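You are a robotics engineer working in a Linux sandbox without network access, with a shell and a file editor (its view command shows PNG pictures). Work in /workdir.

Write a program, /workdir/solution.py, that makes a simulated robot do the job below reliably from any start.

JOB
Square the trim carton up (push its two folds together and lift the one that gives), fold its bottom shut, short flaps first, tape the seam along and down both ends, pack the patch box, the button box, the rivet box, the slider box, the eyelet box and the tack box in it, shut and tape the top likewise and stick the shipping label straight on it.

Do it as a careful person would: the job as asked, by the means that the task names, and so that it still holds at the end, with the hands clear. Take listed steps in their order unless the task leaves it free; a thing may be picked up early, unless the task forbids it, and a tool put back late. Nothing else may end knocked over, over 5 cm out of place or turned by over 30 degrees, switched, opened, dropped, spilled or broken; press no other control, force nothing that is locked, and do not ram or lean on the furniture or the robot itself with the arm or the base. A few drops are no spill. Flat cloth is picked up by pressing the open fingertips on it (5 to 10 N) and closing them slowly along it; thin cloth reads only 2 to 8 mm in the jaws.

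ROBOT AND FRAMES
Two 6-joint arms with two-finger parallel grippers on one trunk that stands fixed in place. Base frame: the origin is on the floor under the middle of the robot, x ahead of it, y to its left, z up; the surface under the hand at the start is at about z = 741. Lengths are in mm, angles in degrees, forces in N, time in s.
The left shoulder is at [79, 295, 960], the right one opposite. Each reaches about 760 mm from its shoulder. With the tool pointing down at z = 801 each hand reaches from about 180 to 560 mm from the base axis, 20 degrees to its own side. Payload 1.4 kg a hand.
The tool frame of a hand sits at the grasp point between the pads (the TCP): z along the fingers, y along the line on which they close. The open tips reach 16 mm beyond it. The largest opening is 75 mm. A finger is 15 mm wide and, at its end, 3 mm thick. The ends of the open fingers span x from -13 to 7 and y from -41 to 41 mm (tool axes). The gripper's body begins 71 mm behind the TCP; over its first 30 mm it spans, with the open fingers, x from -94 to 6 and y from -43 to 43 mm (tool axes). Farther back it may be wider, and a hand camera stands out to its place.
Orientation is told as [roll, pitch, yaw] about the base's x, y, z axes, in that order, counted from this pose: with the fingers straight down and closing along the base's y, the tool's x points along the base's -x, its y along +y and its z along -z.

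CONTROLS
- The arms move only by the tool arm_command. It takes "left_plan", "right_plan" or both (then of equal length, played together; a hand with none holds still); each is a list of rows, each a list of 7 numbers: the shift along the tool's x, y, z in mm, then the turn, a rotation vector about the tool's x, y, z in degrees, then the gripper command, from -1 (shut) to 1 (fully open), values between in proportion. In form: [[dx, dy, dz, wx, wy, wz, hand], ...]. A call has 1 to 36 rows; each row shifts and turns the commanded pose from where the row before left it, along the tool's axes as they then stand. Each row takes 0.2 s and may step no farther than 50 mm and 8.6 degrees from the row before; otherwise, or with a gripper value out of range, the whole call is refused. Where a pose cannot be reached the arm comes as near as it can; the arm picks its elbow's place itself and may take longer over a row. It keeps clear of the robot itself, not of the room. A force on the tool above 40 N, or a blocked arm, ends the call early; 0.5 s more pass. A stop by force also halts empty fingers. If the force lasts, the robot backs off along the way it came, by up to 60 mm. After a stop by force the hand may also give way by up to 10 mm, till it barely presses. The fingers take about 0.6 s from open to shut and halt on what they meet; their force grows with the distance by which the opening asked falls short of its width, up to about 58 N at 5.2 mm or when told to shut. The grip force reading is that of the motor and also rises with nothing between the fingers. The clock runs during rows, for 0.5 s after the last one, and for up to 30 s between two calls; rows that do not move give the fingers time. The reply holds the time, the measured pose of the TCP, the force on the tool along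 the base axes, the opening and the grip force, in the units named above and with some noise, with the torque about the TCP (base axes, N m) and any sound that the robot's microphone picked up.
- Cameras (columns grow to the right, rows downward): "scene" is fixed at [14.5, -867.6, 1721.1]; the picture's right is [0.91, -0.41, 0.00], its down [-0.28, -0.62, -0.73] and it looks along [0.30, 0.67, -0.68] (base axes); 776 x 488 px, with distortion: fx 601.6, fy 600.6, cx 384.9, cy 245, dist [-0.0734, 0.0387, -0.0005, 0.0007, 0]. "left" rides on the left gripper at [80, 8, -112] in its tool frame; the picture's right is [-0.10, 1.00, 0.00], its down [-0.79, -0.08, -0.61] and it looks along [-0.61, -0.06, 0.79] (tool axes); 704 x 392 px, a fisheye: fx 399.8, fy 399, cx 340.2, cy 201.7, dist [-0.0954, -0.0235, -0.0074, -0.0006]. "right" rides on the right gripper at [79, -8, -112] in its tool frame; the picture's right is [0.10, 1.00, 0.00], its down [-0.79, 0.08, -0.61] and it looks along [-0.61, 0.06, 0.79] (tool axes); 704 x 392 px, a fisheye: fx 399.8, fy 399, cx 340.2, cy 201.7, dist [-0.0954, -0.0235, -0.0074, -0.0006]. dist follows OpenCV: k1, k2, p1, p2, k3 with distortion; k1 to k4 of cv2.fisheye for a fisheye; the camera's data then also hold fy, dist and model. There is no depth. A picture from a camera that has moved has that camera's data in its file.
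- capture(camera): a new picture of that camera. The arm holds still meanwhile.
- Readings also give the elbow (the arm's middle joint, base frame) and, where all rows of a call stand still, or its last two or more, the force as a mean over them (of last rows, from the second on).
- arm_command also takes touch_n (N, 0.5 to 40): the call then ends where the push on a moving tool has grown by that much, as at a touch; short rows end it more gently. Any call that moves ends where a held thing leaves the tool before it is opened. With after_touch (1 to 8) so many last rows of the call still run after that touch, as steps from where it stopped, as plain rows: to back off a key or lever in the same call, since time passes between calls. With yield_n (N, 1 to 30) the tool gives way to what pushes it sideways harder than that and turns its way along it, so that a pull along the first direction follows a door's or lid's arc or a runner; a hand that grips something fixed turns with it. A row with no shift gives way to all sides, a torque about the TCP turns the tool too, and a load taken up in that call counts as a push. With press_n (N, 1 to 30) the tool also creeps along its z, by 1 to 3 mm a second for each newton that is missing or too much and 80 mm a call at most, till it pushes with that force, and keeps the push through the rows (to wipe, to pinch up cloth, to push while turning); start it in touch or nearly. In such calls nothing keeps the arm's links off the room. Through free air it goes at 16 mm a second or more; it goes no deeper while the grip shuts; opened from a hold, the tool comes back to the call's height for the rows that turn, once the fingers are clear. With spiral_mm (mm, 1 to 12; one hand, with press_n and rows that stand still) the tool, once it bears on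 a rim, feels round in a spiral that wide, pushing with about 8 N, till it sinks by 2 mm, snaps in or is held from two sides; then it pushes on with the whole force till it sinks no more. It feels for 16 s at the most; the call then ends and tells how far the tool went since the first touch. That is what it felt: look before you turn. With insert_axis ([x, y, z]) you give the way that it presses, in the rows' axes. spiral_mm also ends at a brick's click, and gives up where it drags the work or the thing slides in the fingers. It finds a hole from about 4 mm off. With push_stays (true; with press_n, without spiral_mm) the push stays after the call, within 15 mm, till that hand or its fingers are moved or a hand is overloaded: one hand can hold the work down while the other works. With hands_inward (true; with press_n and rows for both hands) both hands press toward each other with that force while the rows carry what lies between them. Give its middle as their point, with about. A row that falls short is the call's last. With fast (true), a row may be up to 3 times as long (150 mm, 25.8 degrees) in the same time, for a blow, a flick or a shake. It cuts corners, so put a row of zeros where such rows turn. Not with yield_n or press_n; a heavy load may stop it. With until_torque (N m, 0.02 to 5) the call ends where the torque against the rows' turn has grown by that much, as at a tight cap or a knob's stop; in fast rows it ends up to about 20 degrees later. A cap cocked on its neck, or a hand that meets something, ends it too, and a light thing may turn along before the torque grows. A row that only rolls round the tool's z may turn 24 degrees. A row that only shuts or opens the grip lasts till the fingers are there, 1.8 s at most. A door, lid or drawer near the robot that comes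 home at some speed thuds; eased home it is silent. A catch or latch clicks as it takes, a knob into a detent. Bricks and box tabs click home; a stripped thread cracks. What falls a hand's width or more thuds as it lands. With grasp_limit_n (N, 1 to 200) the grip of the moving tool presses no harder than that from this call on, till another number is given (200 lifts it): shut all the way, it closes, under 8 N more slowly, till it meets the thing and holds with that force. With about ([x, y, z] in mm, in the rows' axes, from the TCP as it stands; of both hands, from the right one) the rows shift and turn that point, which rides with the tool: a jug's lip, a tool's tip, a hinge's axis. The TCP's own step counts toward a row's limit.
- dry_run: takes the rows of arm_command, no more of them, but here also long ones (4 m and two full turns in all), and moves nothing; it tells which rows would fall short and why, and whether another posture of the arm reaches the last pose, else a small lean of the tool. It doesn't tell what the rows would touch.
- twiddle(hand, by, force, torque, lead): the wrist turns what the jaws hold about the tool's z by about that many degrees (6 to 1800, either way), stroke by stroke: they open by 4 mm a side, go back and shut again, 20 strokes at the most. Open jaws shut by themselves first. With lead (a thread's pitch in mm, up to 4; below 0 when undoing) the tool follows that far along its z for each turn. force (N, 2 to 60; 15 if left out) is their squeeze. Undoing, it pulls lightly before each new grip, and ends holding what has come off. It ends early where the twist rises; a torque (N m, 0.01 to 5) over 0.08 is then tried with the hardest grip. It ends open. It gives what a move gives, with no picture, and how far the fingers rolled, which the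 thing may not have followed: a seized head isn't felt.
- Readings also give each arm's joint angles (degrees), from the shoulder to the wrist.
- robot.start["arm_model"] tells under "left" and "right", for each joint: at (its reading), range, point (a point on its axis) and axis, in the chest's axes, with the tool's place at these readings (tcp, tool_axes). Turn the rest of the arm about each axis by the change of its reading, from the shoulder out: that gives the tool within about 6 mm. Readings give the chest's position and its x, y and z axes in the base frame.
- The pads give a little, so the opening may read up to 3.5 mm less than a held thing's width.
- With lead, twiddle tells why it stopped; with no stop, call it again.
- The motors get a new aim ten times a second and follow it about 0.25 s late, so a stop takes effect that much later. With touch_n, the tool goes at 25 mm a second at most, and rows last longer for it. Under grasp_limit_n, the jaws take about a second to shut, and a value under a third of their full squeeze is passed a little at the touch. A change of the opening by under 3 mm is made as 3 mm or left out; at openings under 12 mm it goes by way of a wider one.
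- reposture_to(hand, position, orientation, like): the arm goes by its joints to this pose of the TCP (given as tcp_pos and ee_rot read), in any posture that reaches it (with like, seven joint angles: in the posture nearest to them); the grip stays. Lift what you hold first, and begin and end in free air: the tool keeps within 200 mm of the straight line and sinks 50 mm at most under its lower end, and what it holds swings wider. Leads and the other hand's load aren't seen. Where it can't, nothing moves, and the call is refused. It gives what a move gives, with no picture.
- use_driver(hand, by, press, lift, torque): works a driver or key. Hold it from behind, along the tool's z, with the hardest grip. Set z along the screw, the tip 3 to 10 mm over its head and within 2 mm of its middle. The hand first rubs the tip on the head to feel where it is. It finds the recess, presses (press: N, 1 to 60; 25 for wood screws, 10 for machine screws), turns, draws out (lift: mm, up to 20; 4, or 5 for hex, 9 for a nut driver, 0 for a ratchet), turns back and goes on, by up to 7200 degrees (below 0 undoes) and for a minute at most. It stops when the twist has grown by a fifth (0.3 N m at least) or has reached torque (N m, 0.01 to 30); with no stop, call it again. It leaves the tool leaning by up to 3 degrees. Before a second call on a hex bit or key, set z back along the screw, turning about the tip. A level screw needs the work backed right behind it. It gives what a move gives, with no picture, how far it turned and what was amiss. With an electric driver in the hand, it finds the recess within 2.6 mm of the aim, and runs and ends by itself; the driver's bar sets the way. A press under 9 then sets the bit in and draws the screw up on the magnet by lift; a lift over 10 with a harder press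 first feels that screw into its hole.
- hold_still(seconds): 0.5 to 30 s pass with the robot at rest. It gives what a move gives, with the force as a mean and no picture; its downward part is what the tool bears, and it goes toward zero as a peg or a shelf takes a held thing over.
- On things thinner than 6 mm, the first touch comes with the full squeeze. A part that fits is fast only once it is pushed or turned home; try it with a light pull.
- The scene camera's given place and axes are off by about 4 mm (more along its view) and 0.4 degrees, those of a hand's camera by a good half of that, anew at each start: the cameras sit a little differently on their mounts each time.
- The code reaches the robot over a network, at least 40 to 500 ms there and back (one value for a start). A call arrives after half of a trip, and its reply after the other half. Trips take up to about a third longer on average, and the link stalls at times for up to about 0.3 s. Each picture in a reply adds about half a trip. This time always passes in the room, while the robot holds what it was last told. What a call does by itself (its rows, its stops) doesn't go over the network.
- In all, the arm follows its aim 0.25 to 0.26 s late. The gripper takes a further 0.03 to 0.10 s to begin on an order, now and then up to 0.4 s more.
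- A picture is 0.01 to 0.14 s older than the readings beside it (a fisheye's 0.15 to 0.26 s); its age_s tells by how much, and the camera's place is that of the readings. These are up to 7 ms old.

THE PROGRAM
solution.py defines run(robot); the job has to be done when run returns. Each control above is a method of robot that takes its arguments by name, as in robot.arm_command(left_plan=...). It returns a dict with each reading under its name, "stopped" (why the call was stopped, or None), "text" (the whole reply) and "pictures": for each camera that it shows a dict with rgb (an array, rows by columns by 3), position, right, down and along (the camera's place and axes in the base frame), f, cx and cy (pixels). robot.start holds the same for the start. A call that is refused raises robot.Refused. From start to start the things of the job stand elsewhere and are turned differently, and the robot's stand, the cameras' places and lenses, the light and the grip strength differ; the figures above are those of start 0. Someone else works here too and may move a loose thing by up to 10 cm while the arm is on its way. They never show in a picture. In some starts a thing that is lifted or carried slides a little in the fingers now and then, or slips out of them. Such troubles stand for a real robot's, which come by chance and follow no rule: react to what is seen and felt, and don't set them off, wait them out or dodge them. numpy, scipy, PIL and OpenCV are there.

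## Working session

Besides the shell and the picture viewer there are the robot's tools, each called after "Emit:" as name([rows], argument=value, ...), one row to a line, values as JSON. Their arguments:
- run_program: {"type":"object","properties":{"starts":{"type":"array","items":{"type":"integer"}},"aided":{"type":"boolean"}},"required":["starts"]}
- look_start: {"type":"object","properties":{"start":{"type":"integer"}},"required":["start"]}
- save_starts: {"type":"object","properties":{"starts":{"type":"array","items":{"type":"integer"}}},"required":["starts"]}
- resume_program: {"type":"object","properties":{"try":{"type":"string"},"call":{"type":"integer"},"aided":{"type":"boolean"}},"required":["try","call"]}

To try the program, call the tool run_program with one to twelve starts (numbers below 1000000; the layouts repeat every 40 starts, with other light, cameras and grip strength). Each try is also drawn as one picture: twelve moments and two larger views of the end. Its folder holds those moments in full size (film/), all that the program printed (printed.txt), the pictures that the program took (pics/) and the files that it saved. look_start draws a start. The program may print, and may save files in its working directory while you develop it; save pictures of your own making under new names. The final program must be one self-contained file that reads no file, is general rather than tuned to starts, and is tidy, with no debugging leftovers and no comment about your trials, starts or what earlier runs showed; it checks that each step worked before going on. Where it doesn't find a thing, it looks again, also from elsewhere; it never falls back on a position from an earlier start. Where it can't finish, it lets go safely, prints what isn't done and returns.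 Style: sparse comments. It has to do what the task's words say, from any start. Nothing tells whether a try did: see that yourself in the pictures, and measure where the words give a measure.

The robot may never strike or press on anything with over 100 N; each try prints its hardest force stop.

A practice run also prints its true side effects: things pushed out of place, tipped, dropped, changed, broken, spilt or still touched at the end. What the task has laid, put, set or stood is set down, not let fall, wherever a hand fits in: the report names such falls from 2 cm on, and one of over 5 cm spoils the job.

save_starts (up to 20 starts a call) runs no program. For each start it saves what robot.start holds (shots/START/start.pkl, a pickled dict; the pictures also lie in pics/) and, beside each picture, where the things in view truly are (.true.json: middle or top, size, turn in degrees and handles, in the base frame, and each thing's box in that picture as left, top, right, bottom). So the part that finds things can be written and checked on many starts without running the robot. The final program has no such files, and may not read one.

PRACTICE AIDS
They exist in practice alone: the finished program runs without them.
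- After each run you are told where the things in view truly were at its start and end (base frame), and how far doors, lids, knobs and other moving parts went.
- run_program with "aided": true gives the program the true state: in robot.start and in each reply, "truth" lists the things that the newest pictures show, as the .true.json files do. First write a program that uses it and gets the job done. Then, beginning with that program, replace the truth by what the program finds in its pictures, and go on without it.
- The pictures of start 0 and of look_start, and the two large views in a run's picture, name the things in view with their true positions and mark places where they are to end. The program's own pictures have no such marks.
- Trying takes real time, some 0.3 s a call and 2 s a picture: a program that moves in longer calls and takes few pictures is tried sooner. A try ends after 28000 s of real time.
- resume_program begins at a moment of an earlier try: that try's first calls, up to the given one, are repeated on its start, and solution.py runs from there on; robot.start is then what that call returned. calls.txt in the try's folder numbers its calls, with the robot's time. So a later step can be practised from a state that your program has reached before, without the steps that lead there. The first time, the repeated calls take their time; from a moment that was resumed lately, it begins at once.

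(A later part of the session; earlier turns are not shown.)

```bash
cd /workdir; cat h1.py
```

```text
def stand(x, y, yaw, z=877, flaps=(0,)*8):
    m = rz(yaw) @ EY
    return Carton((x, y, z), np.column_stack([m, np.cross(EZ, m), EZ]), 90, flaps)
def hinge(C, i):
    w = (-C.R[:,1], C.R[:,0], C.R[:,1], -C.R[:,0])[i]
    w = unit(w*V(1,1,0))
    return C.centre + w*(SHORT, LONG)[i%2] + EZ*HINGE[i], w
def pusher(a, side, H, w, th, r, lean, gap, T, psi=None, gam=14, off=0, t=0):
    """inner fingertip on the flap at radius r"""
    h = np.cross(EZ, w); h *= -np.sign(h[0])
    f = -w*sin(lean) - EZ*cos(lean); y = -w*cos(lean) + EZ*sin(lean)
    R = axes(f*cos(gam) - h*sin(gam), h*cos(gam) + f*sin(gam))
    pt = V(7 if gam > 0 else -13, (gap/2+1)*np.sign(R[:,1]@y), 16)
    up, n = -w*sin(th) + EZ*cos(th), -w*cos(th) - EZ*sin(th)
    P = H + up*r - n*(1.75+off) + h*t
    psi = 90-th if psi is None else psi
    F = T/(r*sin(th+psi))*(-w*sin(psi) - EZ*cos(psi))
    return a.bend(side, (P - R@pt, R, gap/37.5-1), F, pt), pt, P
def tipat(a, s, pt):
    p, R = a.pose(s); return p + R@pt
ROLLER = V(173,-36,0)
def gun_grip(a, gx=-35, s=-1):
    z = V(sin(a),0,-cos(a)); y = V(0,s,0)
    return V(gx,0,-6), np.column_stack([np.cross(y,z),y,z])
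def gun_spheres(grip):
    S = [(x,0,0,15) for x in range(-125,0,24)] + [(61+30*cos(t),32+30*sin(t),z,22) for t in range(0,360,60) for z in (-9,9)] + [(169,-24,z,12) for z in (-17,0,17)] + [(125,-10,z,14) for z in (-16,16)]
    S = np.array(S,float); S[:,:3] = (S[:,:3]-grip[0])@grip[1]
    return S
def gunR(m, phi):
    gx = -EZ*cos(phi) - m*sin(phi); gy = -m*cos(phi) + EZ*sin(phi)
    return np.column_stack([gx, gy, np.cross(gx, gy)])
def gun_hand(grip, roller, m, phi):
    G = gunR(m, phi); return roller + G@(grip[0]-ROLLER), G@grip[1]
def straddle(a, C, d, gam, gap, F, up=0, n=0):
    m = C.R[:,0]; R = axes(-EZ*cos(gam) - m*sin(gam), m*cos(gam) - EZ*sin(gam))
    pt = V(7 if gam > 0 else -13, 0, 16)
    P = C.centre + m*d + EZ*(52.25+up) - C.R[:,1]*n
    return a.bend("left", (P - R@pt, R, gap/37.5-1), -EZ*F, pt), pt, P

def yaw_of(C): return math.degrees(math.atan2(-C.R[0,0], C.R[1,0]))
def nip(C, off=40, lean=40, r=62):
    m = C.R[:,0]
    return C.centre + C.R[:,1]*86.5 + m*off + EZ*(50.5+r), axes(-EZ*cos(lean) - m*sin(lean), m)
def back(P, d, g=None): return (P[0] - P[1][:,2]*d, P[1]) + (() if g is None else (g,))
def turn_carton(a, C, x, y, yaw):
    a.jaws("left", 0.2)
    a.travel(left=back(nip(C), 75))
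    a.go(left=nip(C), step=20); a.jaws("left", SHUT)
    c1 = V(x, y, C.centre[2]); y0 = yaw_of(C)
    way = [stand(*(C.centre+(c1-C.centre)*f)[:2], y0+(yaw-y0)*f, C.centre[2], C.flaps) for f in np.linspace(0,1,9)[1:]]
    a.room.pop("carton")
    a.go(left=[nip(c) for c in way], step=15)
    C = see(a, way[-1])
    a.jaws("left", 0.2); a.go(left=back(a.cmd["left"], 80))
    return see(a, C)
def gun_frame(t):
    G = rz(t["yaw"]); return V(*t["handles"][0]) + G@V(65,0,0), G
def on_gun(O, G, grip): return O + G@grip[0], G@grip[1]
def settle(a, s, pose, n=2, tol=1.5):
    for k in range(n):
        p, R = a.pose(s)
        if norm(pose[0]-p) < tol: break
        a.go(**{s: (a.cmd[s][0] + (pose[0]-p)*0.8, a.cmd[s][1])})
def take_gun(a, O, G, grip):
    P = on_gun(O, G, grip)
    a.jaws("right", 0.6)
    a.travel(right=back(P, 90)); a.go(right=P, step=15); settle(a, "right", P)
    print("take", rep(a,"right"), I(P[0]))
    w = a.jaws("right", SHUT); a.room.pop("gun", None)
    a.load["right"] = gun_spheres(grip); a.weight["right"] = (4.4, (V(45,15,0)-grip[0])@grip[1])
    a.go(right=(P[0]+EZ*80, P[1]), step=15)
    print("lifted", rep(a,"right"))
def put_gun(a, O, G, grip):
    P = on_gun(O, G, grip)
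    a.travel(right=(P[0]+EZ*70, P[1]), speed=0.7); a.go(right=(P[0]+EZ*3, P[1]), step=12)
    a.weight["right"] = (0, V(0,0,0)); a.go(right=P, rows=4)
    print("put", rep(a,"right"), I(P[0]))
    a.jaws("right", 0.6); a.load["right"] = np.zeros((0,4)); a.go(right=back(P, 90))
    a.room["gun"] = [block(O+G@V(29,18,0), (154,63,29), G)]
def gun_seen(a):
    a.picture("right"); t = a.robot.cur.get("red tape gun"); print("   gun", t and (t["centre"], t["yaw"], t["tilt"], t["handles"])); return t
def push_pair(a, C, ix, gam, plan, look=False):
    """plan rows: angle, radius, lean, gap"""
    HW = {s: hinge(C, ix[s]) for s in SIDES}
    f = {s: 1.0 for s in SIDES}
    for th, r, lean, gap in plan:
        tg = {s: pusher(a, s, *HW[s], th, r, lean, gap, f[s]*r*sin(min(th+4, 170)-th+90), psi=94-th, gam=gam[s]) for s in SIDES}
        a.go(step=10, **{s: tg[s][0] for s in SIDES})
        for s in SIDES:
            n = -HW[s][1]*cos(th) - EZ*sin(th)
            f[s] = float(np.clip(0.25*f[s] + 0.75*(a.force(s, tg[s][1])@n), 0, 13))
        print("%d" % th, [(I(a.force(s,tg[s][1])), I(tipat(a,s,tg[s][1])-tg[s][2])) for s in SIDES])
        C.flaps[list(ix.values())] = th; expect(a, C)
        if look and round(th) % 30 == 0: see(a, C)
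    return HW
class Taper:
    def __init__(s, a, C, grip):
        s.a, s.C, s.grip = a, C, grip
        s.m, s.n = unit(C.R[:,0]*V(1,1,0)), unit(C.R[:,1]*V(1,1,0))
        s.pt = (ROLLER - grip[0])@grip[1]; s.top = C.centre + EZ*52.25
        s.trim = a.robot.mem.get("trim", np.zeros(3))
    def loc(s, v): return V(v@s.m, v@s.n, v[2])
    def pose(s, d, h, phi, fm=0, fz=0):
        P = gun_hand(s.grip, s.top + s.m*d + EZ*h + s.trim, s.m, phi)
        return s.a.bend("right", P, s.m*fm + EZ*fz, s.pt)
    def at(s):
        p, R = s.a.pose("right"); G = R@s.grip[1].T
        return s.loc(p + R@s.pt - s.top), math.degrees(math.atan2(-G[:,0]@s.m, -G[2,0])), G[2,2]*57.3
    def to(s, d, h, phi, fm=0, fz=0, step=8, free=(1,)):
        s.a.go(right=s.pose(d, h, phi, fm, fz), step=step)
        x, f, roll = s.at(); e = V(d, 0, h) - x
        for k in free: s.trim = s.trim + (s.m, s.n, EZ)[k]*e[k]*0.6
        s.a.robot.mem["trim"] = s.trim
        print("#%d"%s.a.robot.n, (d,h,phi), "at", I(x), "phi %.0f roll %.0f F" % (f, roll), I(s.loc(s.a.force("right", s.pt))), "w", s.a.width("right"), "L", I(s.loc(s.a.force("left", V(7,0,16)))))
def shot(a, C, *cams):
    for c in cams or ("scene",):
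        C = see(a, C, c)
        for n, t in a.robot.cur.items():
            if "tape" in n and n != "red tape gun": print("   ", t)
    return C
def look_pose(a, s, at, eye, spin=0):
    """hand pose whose camera sits at eye and has 'at' in the upper part of its picture"""
    z = unit(at-eye); best = None
    for sp in range(0, 360, 15):
        R = turn(z, sp) @ axes(z, -EZ if abs(z[2]) < .95 else -EX) @ turn(EY, 22)
        q = a.solve(s, eye - R@V(80, 8*SIGN[s], -112), R)
        if q is None: continue
        sc = min(a.kin[s].margin(q), 25) + min(a.clearance({s: q, OTHER[s]: a.aim(OTHER[s])}, [s]), 40)
        if best is None or sc > best[0]: best = (sc, q)
    return best[1]
def lowest(C):
    return min(c[2] - np.abs(R[2]) @ half for c, R, half in C.panels())
def rested(C, centre, R, lift=0):
    C = Carton(V(*centre[:2], 0), R, C.shear, C.flaps); C.centre[2] = TABLE + lift - lowest(C); return C
def best_way(a, s, options):
    """options: (key, poses); the one with most room in the joints and around the hand"""
    best = (-99, None); park = {OTHER[s]: V(-60,10,85,60,90,0)}
    for key, poses in options:
        q = a.solve(s, *poses[0][:2]); score = 99
        if q is None: continue
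        for P in poses:
            q, miss = a.kin[s].ik(P[0], P[1], q)
            score = min(score, a.kin[s].margin(q), a.clearance({**park, s: q}, [s])) if miss < 1 else -99
            if score <= best[0]: break
        else: best = (score, key)
    return best
def carry(a, C, axis, centre, R, force=10, gap=0, look=False, lean=35, lift=18):
    spin = rotvec(R @ C.R.T)
    way = [C] + [rested(C, C.centre + (V(*centre, 0) - C.centre)*f, from_rotvec(spin*f) @ C.R, lift) for f in np.linspace(0, 1, 10)] + [rested(C, centre, R, -7)]
    half = (LONG, SHORT)[axis] + 1.75
    mass = np.average([b[0] for b in C.panels()], 0, [b[2][0]*b[2][1] for b in C.panels()])
    hub = C.R.T @ (mass - C.centre) + 12*R[2]; print("hub", I(hub))
    def hand(K, s, cam, pitch, off=0):
        out = C.R[:,axis]*np.sign(C.R[1,axis])*SIGN[s]
        d = -EZ*cos(pitch) + unit(np.cross(out*SIGN[s], EZ))*sin(pitch)
        T = K.R @ C.R.T; out, d = T@out, T@d
        H = axes(d*cos(lean) - out*sin(lean), np.cross(d, out)*SIGN[s]*cam); pt = V(-3, 3*np.sign(-H[:,1]@out), 16)
        return (K.centre + K.R@hub + out*(half+off) - H@pt, H, gap/37.5-1), out, pt
    a.room.pop("carton", None); a.go(**{s: (*a.cmd[s], gap/37.5-1) for s in SIDES})
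    how = {s: best_way(a, s, [((cam, p), [hand(way[0], s, cam, p, 35)[0]] + [hand(K, s, cam, p)[0] for K in way[::2] + way[-1:]] + [hand(way[-1], s, cam, p, 35)[0]]) for cam in (1,-1) for p in range(-50, 90, 5)]) for s in SIDES}
    print("carry", how); expect(a, C)
    def poses(K, off, f):
        out = {}
        for s in SIDES:
            P, n, pt = hand(K, s, *how[s][1], off); out[s] = a.bend(s, P, -n*f + EZ*0.55*(f > 0), pt)
        return out
    def report(K):
        for s in SIDES:
            P, n, pt = hand(K, s, *how[s][1]); print("   ", s[0], "err", I(tipat(a,s,pt) - P[0] - P[1]@pt), "F", I(a.force(s, pt)), "rot", I(rotvec(a.pose(s)[1]@P[1].T)))
    a.travel(**poses(C, 35, 0))
    P = [poses(C, 0, 0), poses(C, 0, force)]
    a.go(step=10, **{s: [p[s] for p in P] for s in SIDES}); report(C); see(a, C); a.room.pop("carton")
    for part in ((way[1:4], way[4:7], way[7:10], way[10:]) if look else (way[1:],)):
        P = [poses(K, 0, force) for K in part]
        a.go(step=14, **{s: [p[s] for p in P] for s in SIDES}); report(part[-1]); see(a, part[-1]); a.room.pop("carton")
    P = [poses(way[-1], 0, 0), poses(way[-1], 35, 0)]
    a.go(step=12, **{s: [p[s] for p in P] for s in SIDES})
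    return see(a, rested(C, centre, R))
```

```bash
cd /workdir; cat t1.py | sed -n '179,260p'; cat k18.py; cat vw.py; sed -n '/^def run/,$p' runs/014_start7/solution.py
```

```text
def run(robot):
    a = mkarms(robot); r = a.robot
    C = stand(421,-21,90,flaps=(90,90,90,90,0,0,0,0)); expect(a, C)
    R = turn(EY, 90) @ C.R
    C = carry(a, C, 1, (390,-10), R, look=True)
    C = carry(a, C, 1, (370,-10), turn(EY, 90) @ R, look=True)
from dev2 import *
a=arms(7)
SZ={'patch':(68,50,36),'button':(65,45,34),'rivet':(60,42,30),'slider':(60,42,30),'eyelet':(55,40,28),'tack':(55,40,28)}
def feas(s,p,close,lean):
    x=np.cross(close,-EZ); z=-EZ*cos(lean)-x*sin(lean); R=axes(z,x)
    q=a.solve(s,p,R)
    return q is not None and a.kin[s].margin(q)>6 and a.solve(s,p+EZ*50,R) is not None
for st in range(20):
    T=truth(st); o='%2d'%st
    t=T['trim carton']; o+=' C%s/%d'%(I(t['centre'][:2]),t['yaw']+90)
    for n in SZ:
        t=T.get(n+' box')
        if not t: o+=' | %s ?'%n; continue
        p=V(*t['centre'])+EZ*10; L=rz(t['yaw'])@EX
        if t['size'][0]<t['size'][1]: L=np.cross(EZ,L)
        r=''
        for close in (L,np.cross(EZ,L)):
            best='-'
            for lean in (0,10,20,30,40,50,60):
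                ok=[s[0] for s in SIDES if any(feas(s,p,close*k,lean*j) for k in (1,-1) for j in (1,-1))]
                if ok: best='%s%d'%(''.join(ok),lean); break
            r+=' '+best
        o+=' | %s%s'%(I(p[:2]),r)
    print(o)
print(truth(0)['patch box'])
"""vw.py run cols scale [x0,y0,x1,y1 crop for scene] [indices]: montage of the run's pictures"""
import sys,glob,cv2,numpy as np
d=glob.glob('/workdir/runs/%03d_*'%int(sys.argv[1].split(':')[0]))
d=[x for x in d if ':' not in sys.argv[1] or x.endswith('start'+sys.argv[1].split(':')[1])][0]
cols,sc=int(sys.argv[2]),float(sys.argv[3])
fs=sorted(glob.glob(d+'/pics/*.png'),key=lambda f:int(f.split('/')[-1].split('_')[0]))
crop=eval(sys.argv[4]) if len(sys.argv)>4 else None
if len(sys.argv)>5:
    sel=sys.argv[5]
    fs=[f for f in fs if sel in f] if sel.isalpha() else [fs[i] for i in eval(sel+',')]
ims=[]
for f in fs:
    i=cv2.imread(f); s=sc
    if crop and 'scene' in f: i=i[crop[1]:crop[3],crop[0]:crop[2]]
    elif crop: s=sc*(crop[2]-crop[0])/i.shape[1]
    i=cv2.resize((255*(i/255.)**.75).astype(np.uint8),None,fx=s,fy=s,interpolation=cv2.INTER_CUBIC if s>1 else cv2.INTER_AREA)
    cv2.putText(i,f.split('/')[-1][:-4],(4,14),0,0.45,(0,255,255),1); ims.append(i)
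h=max(i.shape[0] for i in ims); w=max(i.shape[1] for i in ims)
ims=[np.pad(i,((0,h-i.shape[0]+2),(0,w-i.shape[1]+2),(0,0))) for i in ims]
while len(ims)%cols: ims.append(ims[0]*0)
cv2.imwrite('/workdir/tmp/m.png',np.vstack([np.hstack(ims[k:k+cols]) for k in range(0,len(ims),cols)]))
def run(robot):
    b = Bot(robot)
    t = b.truth["trim carton"]
    O = V(*t["centre"][:2], 741); yaw = t["yaw"] + 90
    u = rz(yaw) @ V(0, -1, 0); w = rz(yaw) @ V(1, 0, 0)
    P = lambda a, c, h: O + u * a + w * c + EZ * h
    RR = lambda r, p=0: rz(yaw) @ rpy(r, 0, 0) @ turn(V(0,1,0), p)
    c = -10
    b.quiet = True
    b.go(left=tip(P(-135, c, 40), RR(-50)), right=tip(P(305, c, 40), RR(45)))
    b.go(left=tip(P(-135, c, -12), RR(-50)), right=tip(P(305, c, -12), RR(45)), step=15)
    b.go(left=tip(P(-105, c, -12), RR(-50)), right=tip(P(270, c, -3), RR(47)), step=8)
    b.snap("right")
    b.quiet = False
    b.go(right=tip(P(260,c,55), RR(47)), step=8)
    for k in range(1,8):
        b.go(left=tip(P(-105+k*6, c, -12), RR(-50-k)), right=tip(P(260-k*10,c,55+2*k), RR(47+k*1.5)), step=5)
        th = 180-b.truth["trim carton back wall"]["now"]
        if th > 6 or b.last["stopped"]: break
    def arc(a, roll, du, dz, pitch=0):
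        R = RR(roll, pitch)
        return P(120 + 170*math.cos(math.radians(a)) + du, c, 5 + 170*math.sin(math.radians(a)) + dz) - R @ V(0, 6.5, -6), R, -1
    b.go(left=tip(P(-108, c, -12), RR(-55)), right=arc(28, 30, -35, 0), step=8)
    for a, ro, du, dz, pi in ((45,15,-25,-8,0),(60,5,-20,-10,-5),(75,-5,-16,-12,-10),(90,-15,-14,-14,-15),(105,-25,-10,-18,-20)):
        b.go(right=arc(a,ro,du,dz,pi), step=8)
    b.snap("scene"); b.tell()
    b.go(right=arc(108,-30,0,-32,-25), step=8)
    b.go(left=tip(P(-170, c, 10), RR(-62)), step=10)
    b.go(left=tip(P(-300, c, 120), RR(-45)), step=30)
    for a, ro, du, dz, pi in ((120,-30,0,-30,-25),(135,-25,0,-28,-25),(150,-20,5,-22,-25)):
        b.go(right=arc(a,ro,du,dz,pi), step=8)
    b.snap("scene"); b.tell()
    for a, ro, du, dz, pi in ((135,-20,0,-10,-25),(115,-20,0,-5,-25),(95,-15,5,-5,-25),(70,-10,20,10,-25)):
        b.go(right=arc(a,ro,du,dz,pi), step=12)
    b.snap("scene"); b.tell()
    b.hold(10)
```

View /workdir/start0/pics/000_scene.png

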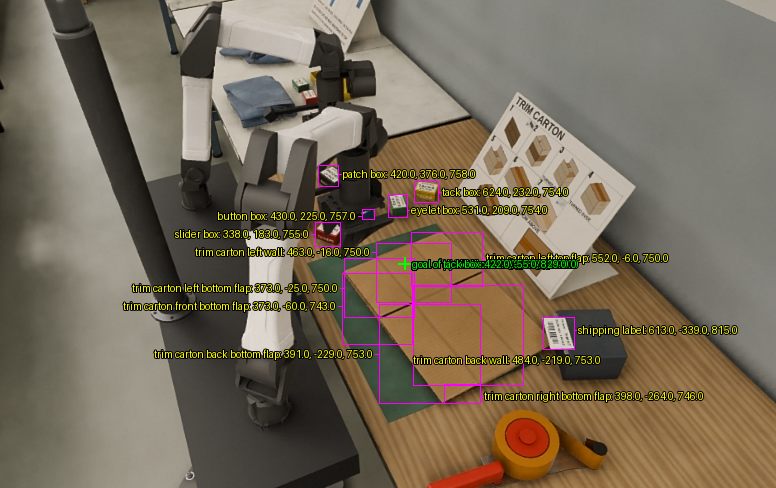

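View /workdir/runs/052_start7/film.png

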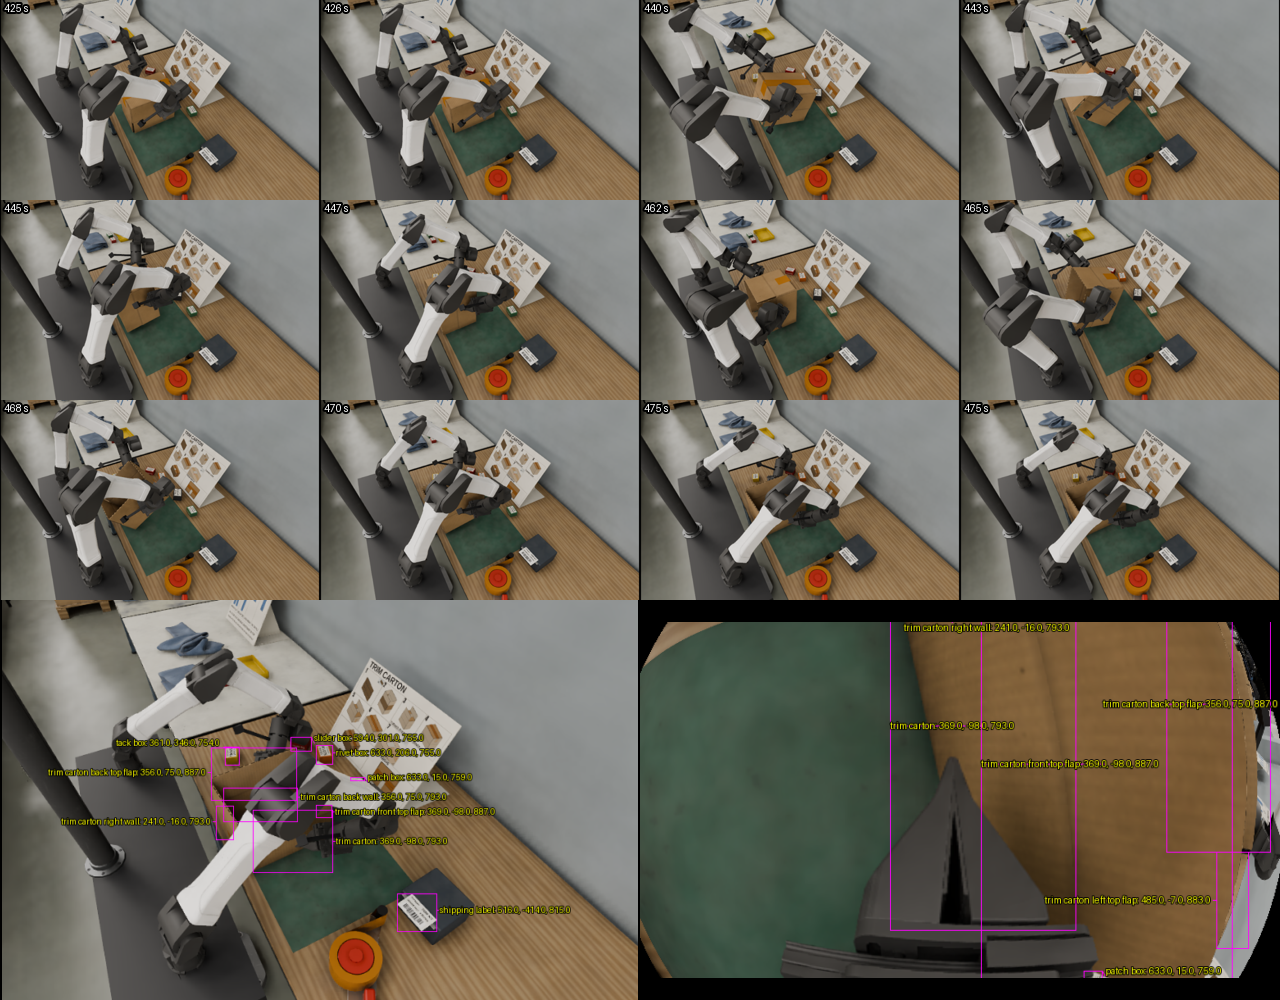

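```bash
cd /workdir; sed -i "s/    t=T\['trim carton'\]; o+=' C%s\/%d'%(I(t\['centre'\]\[:2\]),t\['yaw'\]+90)/    t=T.get('trim carton'); o+=' C%s\/%d'%(I(t['centre'][:2]),t['yaw']+90) if t else ''/" k18.py; python3 k18.py; cat runs/052_start7/log.txt | tail -20
```

```text
 0 C466,-51/6 | 420,376 l0 l0 | 430,225 l0 l0 | 296,271 l0 l0 | 338,183 l0 l0 | 531,209 l0 l0 | 624,232 l30 l30
 1 C342,-19/-7 | 456,438 l0 l0 | 512,243 l0 l0 | 247,388 l0 l0 | 533,341 l0 l0 | 378,281 l0 l0 | 584,-9 r30 l30
 2 C453,23/5 | 511,215 l0 l0 | 377,221 l0 l0 | 315,308 l0 l0 | 503,320 l0 l0 | 622,213 - l30 | 385,351 l0 l0
 3 C462,-82/3 | 710,221 l50 - | 416,364 l0 l0 | 369,121 l0 l0 | 369,206 l0 l0 | 551,203 l0 l10 | 584,285 l10 l0
 4 C383,-156/3 | 352,107 l0 l0 | 420,200 l0 l0 | 263,120 lr0 lr0 | 604,83 l40 l30 | 646,258 l40 l30 | 450,108 l0 l0
 5 C466,71/2 | 614,432 l30 l30 | 502,502 l0 l0 | 321,325 l0 l0 | 412,406 l0 l0 | 521,358 l0 l0 | 708,171 - l50
 6 | 575,169 - l20 | 389,138 l0 l0 | 449,224 l0 l0 | 294,305 l0 l0 | 591,302 - l20 | 679,185 - l40
 7 C406,-35/-3 | 633,15 l40 r50 | 359,185 l0 l0 | 633,206 l30 - | 594,301 l20 l20 | 635,-131 r30 r60 | 361,346 l0 l0
 8 C328,-55/4 | 538,180 l10 l0 | 229,138 lr0 lr0 | 507,343 l0 l0 | 345,192 l0 l0 | 276,301 l0 l0 | 565,-18 l40 r30
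 9 C369,-14/-14 | 495,460 l0 l0 | 303,292 l0 l0 | 440,270 l0 l0 | 338,199 l0 l0 | 248,182 l0 lr0 | 582,-1 l50 lr40
10 C455,-32/-9 | 311,314 l0 l0 | 631,198 l40 l30 | 488,338 l0 l0 | 515,255 l0 l0 | 321,188 l0 l0 | 406,292 l0 l0
11 C402,-32/-15 | 488,307 l0 l0 | 503,174 l0 l0 | 293,221 l0 l0 | 390,196 l0 l0 | 403,330 l0 l0 | 289,366 l0 l0
12 C459,-84/7 | 545,222 l10 l0 | 434,199 l0 l0 | 348,204 l0 l0 | 401,287 l0 l0 | 615,-11 r40 l60 | 625,65 l40 r50
13 C416,47/7 | 462,240 l0 l0 | 692,176 l40 - | 700,280 l40 - | 357,374 l0 l0 | 572,490 l20 - | 600,352 l20 l20
14 C318,-86/12 | 576,189 - l20 | 408,261 l0 l0 | 432,160 l0 l0 | 387,357 l0 l0 | 572,-55 r30 r30 | 575,283 l10 l10
15 C383,-143/-7 | 408,67 l0 lr0 | 364,294 l0 l0 | 553,278 l0 l10 | 357,181 l0 l0 | 567,108 l20 l10 | 284,94 lr0 lr0
16 C473,-79/-6 | 466,305 l0 l0 | 418,174 l0 l0 | 643,286 l30 l30 | 363,290 l0 l0 | 525,117 l0 l10 | 300,173 l0 l0
17 C509,-104/-33 | 380,255 l0 l0 | 561,365 l0 l10 | 478,339 l0 l0 | 577,179 l20 l20 | 429,156 l0 l0 | 681,181 - l40
18 C313,43/3 | 592,93 l30 r50 | 339,318 l0 l0 | 425,262 l0 l0 | 246,385 l0 l0 | 523,315 l0 l0 | 605,199 l20 -
19 C455,-101/-11 | 493,251 l0 l0 | 356,304 l0 l0 | 489,162 l0 l0 | 597,190 l20 - | 284,147 lr0 l0 | 393,214 l0 l0
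{'name': 'patch box', 'centre': [420.0, 376.0, 758.0], 'size': [68.0, 50.0, 36.0], 'yaw': -73.0, 'tilt': 0, 'foot_top_z': [740.0, 776.0], 'box': [607, 218, 655, 270]}
      #274 C 379,-12,865 yaw -180 e3 100,2,0 shear 88 flaps 90,90,90,90 | 1,0,0,0 e2
      #276 C 379,-12,865 yaw 179 e3 100,1,0 shear 88 flaps 90,90,90,90 | 1,0,0,0 e2
hub 0,0,-25
carry {'left': (np.float64(11.852021372624343), (-1, 50)), 'right': (5.658729818426394, (-1, 60))}
    l err -4,1,4 F 9,-18,-9 rot -1,0,-2
    r err -1,-2,5 F 6,15,-4 rot 1,0,0
      #280 C 380,-13,865 yaw 179 e3 100,2,0 shear 88 flaps 90,90,90,90 | 1,0,0,0 e3
    l err -3,-2,4 F 1,-9,-1 rot -1,-1,-1
    r err 1,-5,2 F 1,11,-1 rot 0,-1,0
      #282 C 378,-14,887 yaw -97 e3 94,3,-35 shear 88 flaps 90,90,90,90 | 1,0,0,0 e2
    l err -1,-1,4 F 0,-9,1 rot -1,-1,-1
    r err 0,-2,5 F 0,10,-1 rot 1,-1,0
      #284 C 371,-13,871 yaw -91 e3 62,1,-79 shear 88 flaps 90,90,90,90 | 1,0,0,0 e2
    l err -3,-2,4 F 1,-8,2 rot 0,-1,-1
    r err 2,-1,8 F 0,10,-1 rot 1,-1,-1
      #286 C 363,-12,827 yaw -89 e3 13,-3,-99 shear 88 flaps 90,90,90,90 | 1,0,0,0 e2
    l err -4,-2,16 F 2,-9,-1 rot -1,0,0
    r err 2,-2,15 F 0,11,-2 rot 1,0,-1
      #288 C 363,-11,793 yaw -88 e3 0,0,-100 shear 88 flaps 90,90,90,90 | 1,0,0,0 e1
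      #290 C 363,-11,793 yaw -88 e3 0,0,-100 shear 88 flaps 90,90,90,90 | 1,0,0,0 e1
```

```bash
cd /workdir; cat > k19.py <<'E'
from dev2 import *
exec(open('h1.py').read())
a=arms(7)
for s in SIDES: a.grip[s]=-1
def plan(C,axis,centre,R,lean=35,lift=18):
    spin = rotvec(R @ C.R.T)
    way = [C] + [rested(C, C.centre + (V(*centre, 0) - C.centre)*f, from_rotvec(spin*f) @ C.R, lift) for f in np.linspace(0, 1, 10)] + [rested(C, centre, R, -7)]
    half = (LONG, SHORT)[axis] + 1.75
    mass = np.average([b[0] for b in C.panels()], 0, [b[2][0]*b[2][1] for b in C.panels()])
    hub = C.R.T @ (mass - C.centre) + 12*R[2]
    def hand(K, s, cam, pitch, off=0):
        out = C.R[:,axis]*np.sign(C.R[1,axis])*SIGN[s]
        d = -EZ*cos(pitch) + unit(np.cross(out*SIGN[s], EZ))*sin(pitch)
        T = K.R @ C.R.T; out, d = T@out, T@d
        H = axes(d*cos(lean) - out*sin(lean), np.cross(d, out)*SIGN[s]*cam); pt = V(-3, 3*np.sign(-H[:,1]@out), 16)
        return (K.centre + K.R@hub + out*(half+off) - H@pt, H, -1), out, pt
    how = {s: best_way(a, s, [((cam, p), [hand(way[0], s, cam, p, 35)[0]] + [hand(K, s, cam, p)[0] for K in way[::2] + way[-1:]] + [hand(way[-1], s, cam, p, 35)[0]]) for cam in (1,-1) for p in range(-50, 90, 5)]) for s in SIDES}
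    print(I(C.centre), '->', I(way[-1].centre), {s:(round(v[0]),v[1]) for s,v in how.items()})
    return rested(C,centre,R)
for sg in (1,-1):
  for xs in ((420,390,370),(440,420,400),(400,400,400)):
    C = stand(xs[0],0,0,flaps=(90,90,90,90,0,0,0,0))
    print(sg,xs)
    C=plan(C,0,(xs[1],0),turn(EY,90*sg)@C.R)
    C=plan(C,0,(xs[2],0),turn(EY,90*sg)@C.R)
print('raise')
for x0,x1 in ((400,400),(350,400),(450,400),(500,400)):
    C=stand(0,0,0); C=rested(C,(x0,0),turn(EY,-90)@C.R); plan(C,0,(x1,0),turn(EY,90)@C.R)
print('yaw')
C = stand(410,-60,50,flaps=(90,90,90,90,0,0,0,0))
plan(C,0,(420,0),rz(-50)@C.R)
plan(C,1,(420,0),rz(40)@C.R)
E
time python3 k19.py
```

```text
1 (420, 390, 370)
420,0,877 -> 390,0,822 {'left': (13, (-1, 65)), 'right': (13, (-1, 65))}
390,0,829 -> 370,0,786 {'left': (6, (-1, 55)), 'right': (6, (-1, 55))}
1 (440, 420, 400)
440,0,877 -> 420,0,822 {'left': (14, (-1, 70)), 'right': (14, (-1, 70))}
420,0,829 -> 400,0,786 {'left': (9, (-1, 65)), 'right': (9, (-1, 65))}
1 (400, 400, 400)
400,0,877 -> 400,0,822 {'left': (8, (-1, 65)), 'right': (8, (-1, 65))}
400,0,829 -> 400,0,786 {'left': (5, (-1, 60)), 'right': (5, (-1, 60))}
-1 (420, 390, 370)
420,0,877 -> 390,0,822 {'left': (4, (-1, -20)), 'right': (4, (-1, -20))}
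390,0,829 -> 370,0,786 {'left': (0, (-1, -25)), 'right': (0, (-1, -25))}
-1 (440, 420, 400)
440,0,877 -> 420,0,822 {'left': (-99, None), 'right': (-99, None)}
420,0,829 -> 400,0,786 {'left': (-99, None), 'right': (-99, None)}
-1 (400, 400, 400)
400,0,877 -> 400,0,822 {'left': (6, (-1, -20)), 'right': (6, (-1, -20))}
400,0,829 -> 400,0,786 {'left': (1, (-1, -25)), 'right': (1, (-1, -25))}
raise
400,0,829 -> 400,0,868 {'left': (0, (-1, 65)), 'right': (0, (-1, 65))}
350,0,829 -> 400,0,868 {'left': (-99, None), 'right': (-99, None)}
450,0,829 -> 400,0,868 {'left': (7, (-1, 70)), 'right': (7, (-1, 70))}
500,0,829 -> 400,0,868 {'left': (7, (-1, 70)), 'right': (7, (-1, 70))}
yaw
410,-60,877 -> 420,0,868 {'left': (25, (-1, 20)), 'right': (19, (-1, 60))}
410,-60,877 -> 420,0,868 {'left': (40, (-1, 35)), 'right': (30, (-1, 0))}
real	1m5.874s
user	1m5.833s
sys	0m0.075s
```

```bash
cd /workdir; cat > k20.py <<'E'
from dev2 import *
a=arms(7)
a.room['fixed'].pop(2)
SZ={'patch':(68,50,36),'button':(65,45,34),'rivet':(60,42,30),'slider':(60,42,30),'eyelet':(55,40,28),'tack':(55,40,28)}
park={s:V(-60,10,85,60,90,0) for s in SIDES}
def score(s,p,R):
    q=a.solve(s,p,R)
    if q is None: return -99
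    q2=a.solve(s,p-R[:,2]*70,R)
    if q2 is None: return -99
    return min(a.kin[s].margin(q),a.kin[s].margin(q2),q[2]-15 if 0 else 99,3*a.clearance({**park,s:q},[s]))
for st in range(20):
    T=truth(st)
    for n,sz in SZ.items():
        t=T.get(n+' box')
        if not t: print(st,n,'?'); continue
        c=V(*t['centre'])
        if c[0]<560: continue
        L=rz(t['yaw'])@EX; W=np.cross(EZ,L); out=[]
        for s in SIDES:
            if norm(c[:2]-V(60,300*SIGN[s]))>760: continue
            best=None
            for tw in (0,15,-15,30,-30):
              for lean in (0,15,25,35,42):
                for k,cl in enumerate((L,W)):
                  if k==0 and tw: continue
                  for f in (1,-1):
                    y=rz(tw)@cl*f; x=np.cross(y,-EZ)
                    if x@(c-V(60,300*SIGN[s],0))>0: continue
                    R=axes(-EZ*cos(lean)-x*sin(lean),x)
                    p=c+EZ*(sz[2]/2-4)+x*lean*0.3
                    sc=score(s,p,R)
                    if sc>8 and best is None: best=(s[0],'LW'[k],tw,lean,round(sc))
              if best: break
            out.append(best)
        print(st,n,I(c[:2]),out)
    for k,t in T.items():
        if 'box' not in k and 'carton' not in k and st<3: print('   ',k,t['centre'],t.get('size'))
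E
time python3 k20.py
```

```text
0 tack 624,232 [('l', 'L', 0, 25, 21)]
    shipping label [613.0, -339.0, 815.0] [76.0, 44.0, 0.0]
1 tack 584,-9 [('l', 'W', 0, 35, 23), ('r', 'L', 0, 25, 19)]
    shipping label [567.0, -272.0, 815.0] [76.0, 44.0, 0.0]
2 eyelet 622,213 [('l', 'W', 0, 25, 22)]
    shipping label [538.0, -352.0, 815.0] [76.0, 44.0, 0.0]
3 patch 710,221 [('l', 'W', 30, 42, 32)]
3 tack 584,285 [('l', 'L', 0, 15, 21)]
4 slider 604,83 [('l', 'W', 0, 25, 28), ('r', 'L', 0, 42, 31)]
4 eyelet 646,258 [('l', 'L', 0, 35, 23)]
5 patch 614,432 [('l', 'L', 0, 25, 37)]
5 tack 708,171 [('l', 'W', 15, 42, 25)]
6 patch 575,169 [('l', 'W', 0, 15, 31), None]
6 eyelet 591,302 [('l', 'W', 0, 15, 21)]
6 tack 679,185 [('l', 'W', 0, 35, 23)]
7 patch 633,15 [('l', 'L', 0, 35, 28), ('r', 'W', 0, 42, 28)]
7 rivet 633,206 [('l', 'L', 0, 25, 28)]
7 slider 594,301 [('l', 'L', 0, 15, 23)]
7 eyelet 635,-131 [None, ('r', 'L', 0, 35, 23)]
8 tack 565,-18 [('l', 'L', 0, 35, 26), ('r', 'W', 0, 25, 25)]
9 tack 582,-1 [('l', 'W', 0, 35, 23), ('r', 'W', 0, 35, 23)]
10 button 631,198 [('l', 'W', 0, 25, 35), None]
12 eyelet 615,-11 [('l', 'L', 0, 42, 28), ('r', 'L', 0, 35, 26)]
12 tack 625,65 [('l', 'L', 0, 35, 26), ('r', 'W', 0, 42, 21)]
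13 button 692,176 [('l', 'L', 0, 35, 19)]
13 rivet 700,280 [('l', 'L', 0, 35, 14)]
13 eyelet 572,490 [('l', 'L', 0, 15, 21)]
13 tack 600,352 [('l', 'W', 0, 15, 21)]
14 patch 576,189 [('l', 'W', 0, 15, 32), None]
14 eyelet 572,-55 [('l', 'W', 0, 35, 26), ('r', 'L', 0, 25, 25)]
14 tack 575,283 [('l', 'L', 0, 15, 21)]
15 eyelet 567,108 [('l', 'L', 0, 15, 21), ('r', 'W', 0, 42, 25)]
16 rivet 643,286 [('l', 'W', 0, 25, 28)]
17 button 561,365 [('l', 'L', 0, 15, 20)]
17 slider 577,179 [('l', 'L', 0, 15, 19), None]
17 tack 681,181 [('l', 'W', 0, 35, 23)]
18 patch 592,93 [('l', 'L', 0, 25, 45), ('r', 'W', 0, 42, 29)]
18 tack 605,199 [('l', 'L', 0, 15, 21), None]
19 slider 597,190 [('l', 'L', 0, 15, 26), None]
real	0m23.652s
user	0m23.627s
sys	0m0.115s
```

```bash
cd /workdir; ls runs | tr '\n' ' '; cat t2.py | head -40; head -c 1500 runs/052_start7/calls.txt
```

```text
002_start1 003_start0 004_start0 005_start0 006_start0 007_start0 008_start7 009_start7 010_start7 011_start15 011_start18 011_start7 012_start18 013_start18 014_start7 015_start7 016_start7 017_start7 018_start7 019_start7 020_start7 021_start7 022_start7 023_start7 024_start7 025_start7 026_start7 027_start7 028_start7 029_start7 030_start7 031_start7 032_start7 033_start7 034_start7 035_start7 036_start0 036_start12 036_start3 036_start7 037_start7 038_start7 039_start7 040_start7 041_start7 042_start7 043_start7 044_start7 045_start7 046_start7 047_start7 048_start7 049_start7 050_start7 051_start7 052_start7 def run(robot):
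    a = mkarms(robot); r = a.robot
    T = dict(r.truth)
    if r.mock:
        T = {t["name"]: t for c in ("scene","left","right") for t in json.load(open("/workdir/shots/7/pics/000_%s.true.json" % c))["things"]}
    P = np.array([t["centre"] for n, t in T.items() if n.endswith(" box") or n == "shipping label"])
    a.room["stuff"] = [block((500, 0, 760), (350, 700, 75))]
    rng = np.random.default_rng(int(P.sum()))
    out = open("cal.txt", "w")
    for s in SIDES:
        o = OTHER[s]
        a.travel(**{o: V(-45, 0, 80, 60, 90, 0)})
        cam0 = Cam(r.start["pictures"][s]); p0, R0 = np.array(r.start[s + "_tcp_pos"]), rpy(*r.start[s + "_ee_rot"])
        tp, tR = R0.T @ (cam0.p - p0), R0.T @ cam0.R
        k = 0
        while k < 26:
            q = rng.uniform((-25, 5, 70, -50, 15, -110), (65, 60, 140, 84, 130, 110))
            p, R = a.kin[s].chain(q)[:2]
            if not (860 < p[2] < 1120 and 230 < p[0] < 640 and abs(p[1]) < 400 and R[2, 2] < 0.1): continue
            cam0.p, cam0.R = p + R @ tp, R @ tR
            uv = cam0.project(P); ok = (uv[:,0] > 60) & (uv[:,0] < 644) & (uv[:,1] > 30) & (uv[:,1] < 280) & ((P - cam0.p) @ cam0.R[:,2] > 50)
            if ok.sum() < 4 or a.clearance({s: q, o: a.aim(o)}, [s]) < 30: continue
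            try: a.travel(**{s: q})
            except Failed: continue
            a.go(rows=2, **{s: a.cmd[s]})
            c = a.picture(s); k += 1
            out.write(json.dumps({"side": s, "q": a.q(s).tolist(), "aim": a.aim(s).tolist(), "p": a.pose(s)[0].tolist(), "R": a.pose(s)[1].tolist(), "cp": c.p.tolist(), "cR": c.R.tolist(), "f": c.f.tolist(), "c": c.c.tolist(), "k": c.k.tolist(), "truth": list(r.cur.values()), "n": r.n, "model": r.start["arm_model"][s]}) + "\n"); out.flush()
    a.travel(left=REST, right=REST)
1 2.7 s arm_command
2 4.3 s arm_command
3 6.1 s arm_command
4 6.4 s capture
5 9.0 s arm_command
6 10.2 s arm_command
7 11.4 s arm_command
8 12.6 s arm_command
9 13.9 s arm_command
10 15.6 s arm_command
11 17.4 s arm_command
12 19.2 s arm_command
13 21.0 s arm_command
14 23.0 s arm_command
15 25.0 s arm_command
16 25.3 s capture
17 26.6 s arm_command
18 28.9 s arm_command
19 30.9 s arm_command
20 32.7 s arm_command
21 34.7 s arm_command
22 36.7 s arm_command
23 37.0 s capture
24 39.0 s arm_command
25 41.0 s arm_command
26 43.0 s arm_command
27 45.4 s arm_command
28 45.7 s capture
29 56.6 s hold_still
30 56.9 s capture
31 58.5 s arm_command
32 62.1 s arm_command
33 62.4 s capture
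34 64.5 s arm_command
35 64.8 s capture
36 65.3 s capture
37 66.8 s arm_command
38 68.4 s arm_command
39 68.7 s capture
40 70.9 s arm_command
41 71.2 s capture
42 73.3 s arm_command
43 73.6 s capture
44 75.6 s arm_command
45 75.8 s capture
46 77.4 s arm_command
47 77.7 s capture
48 79.5 s arm_command
49 79.7 s capture
50 81.7 s arm_command
51 82.0 s capture
52 83.5 s arm_command
53 83.8 s capture
54 85.6 s arm_command
55 87.0 s arm_command
56 87.3 s capture
57 89.0 s arm_command
58 92.3 s arm_command
59 92.6 s capture
60 96.6 s arm_command
61 98.2 s arm_command
62 98.5 s capture
63 100.1 s arm_command
64 100.4 s capture
65 101.7 s arm_command
66 102.0 s capture
67 103.4 s arm_command
68 103.7 s capture
69 105.2 s arm_command
70 105.6 s capture
71 106.9 s arm_command
72 107.2 s capture
73 108.8 s arm_co
```

```bash
cd /workdir; cat > k21.py <<'E'
from dev2 import *
np.set_printoptions(precision=2)
a=arms(7)
for run in ('036_start7','036_start0','036_start3','036_start12'):
    S=[json.loads(l) for l in open('runs/%s/state.txt'%run)]
    print(run,len(S))
    for s in SIDES:
        k=a.nominal[s]; L=[]; D=[]; prev=None
        for x in S:
            q0=np.array(x['last'][s+'_joint angles'])[Kin.J]
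            q=k.ik(np.array(x['last'][s+'_tcp_pos']),rpy(*x['last'][s+'_ee_rot']),q0)[0]
            c=k.ik(np.array(x['cmd'][s][0]),np.array(x['cmd'][s][1]),q0)[0]
            if prev is not None and np.abs(c-prev).max()>3: L.append(c-q); D.append(c-prev)
            prev=c
        L=np.array(L);D=np.array(D)
        print(s[0],len(L))
        for j in range(6):
            p=L[D[:,j]>8,j]; n=L[D[:,j]<-8,j]
            print('   j',j,'+ %.2f±%.2f  - %.2f±%.2f'%(np.median(p),1.48*np.median(abs(p-np.median(p))),np.median(n),1.48*np.median(abs(n-np.median(n)))),end='')
            if j==2: print()
        print()
E
python3 k21.py
```

```text
036_start7 159
l 28
   j 0 + 0.20±0.15  - -0.27±0.15   j 1 + 0.64±0.26  - -0.96±0.21   j 2 + 0.66±0.25  - -0.46±0.49
   j 3 + -0.02±0.14  - -0.27±0.23   j 4 + 0.29±0.14  - -0.44±0.25   j 5 + 0.41±0.19  - -0.35±0.09
r 27
   j 0 + 0.20±0.09  - -0.23±0.23   j 1 + 0.71±0.05  - -0.59±0.15   j 2 + 0.39±0.17  - -0.41±0.27
   j 3 + 0.19±0.24  - -0.45±0.50   j 4 + 0.30±0.07  - -0.67±0.14   j 5 + 0.19±0.17  - -0.25±0.14
036_start0 159
l 28
   j 0 + 0.29±0.19  - -0.16±0.25   j 1 + 0.48±0.43  - -0.72±0.13   j 2 + 0.20±0.26  - -0.57±0.23
   j 3 + 0.24±0.22  - -0.42±0.23   j 4 + 0.40±0.24  - -0.43±0.18   j 5 + 0.16±0.14  - -0.25±0.16
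r 27
   j 0 + 0.17±0.07  - -0.21±0.15   j 1 + 0.61±0.14  - -0.76±0.14   j 2 + 0.01±0.26  - -0.76±0.50
   j 3 + 0.55±0.33  - -0.20±0.26   j 4 + 0.33±0.18  - -0.46±0.18   j 5 + 0.28±0.29  - -0.21±0.27
036_start3 159
l 28
   j 0 + 0.19±0.11  - -0.05±0.08   j 1 + 0.74±0.11  - -0.63±0.11   j 2 + 0.03±0.24  - -0.57±0.22
   j 3 + 0.37±0.21  - -0.38±0.10   j 4 + 0.34±0.11  - -0.32±0.14   j 5 + 0.26±0.19  - -0.32±0.14
r 27
   j 0 + 0.26±0.14  - -0.27±0.07   j 1 + 0.58±0.26  - -0.64±0.14   j 2 + 0.19±0.44  - -0.92±0.27
   j 3 + 0.42±0.36  - 0.09±0.25   j 4 + 0.38±0.13  - -0.45±0.04   j 5 + 0.23±0.48  - -0.42±0.21
036_start12 160
l 28
   j 0 + 0.22±0.12  - -0.28±0.11   j 1 + 0.45±0.17  - -0.59±0.23   j 2 + 0.55±0.37  - -0.26±0.34
   j 3 + 0.33±0.34  - -0.47±0.22   j 4 + 0.41±0.07  - -0.48±0.14   j 5 + 0.27±0.18  - -0.25±0.15
r 27
   j 0 + 0.18±0.20  - -0.01±0.08   j 1 + 0.56±0.10  - -0.50±0.27   j 2 + 0.26±0.15  - -0.71±0.47
   j 3 + 0.24±0.45  - -0.34±0.34   j 4 + 0.44±0.14  - -0.48±0.20   j 5 + 0.61±0.47  - -0.09±0.37
```

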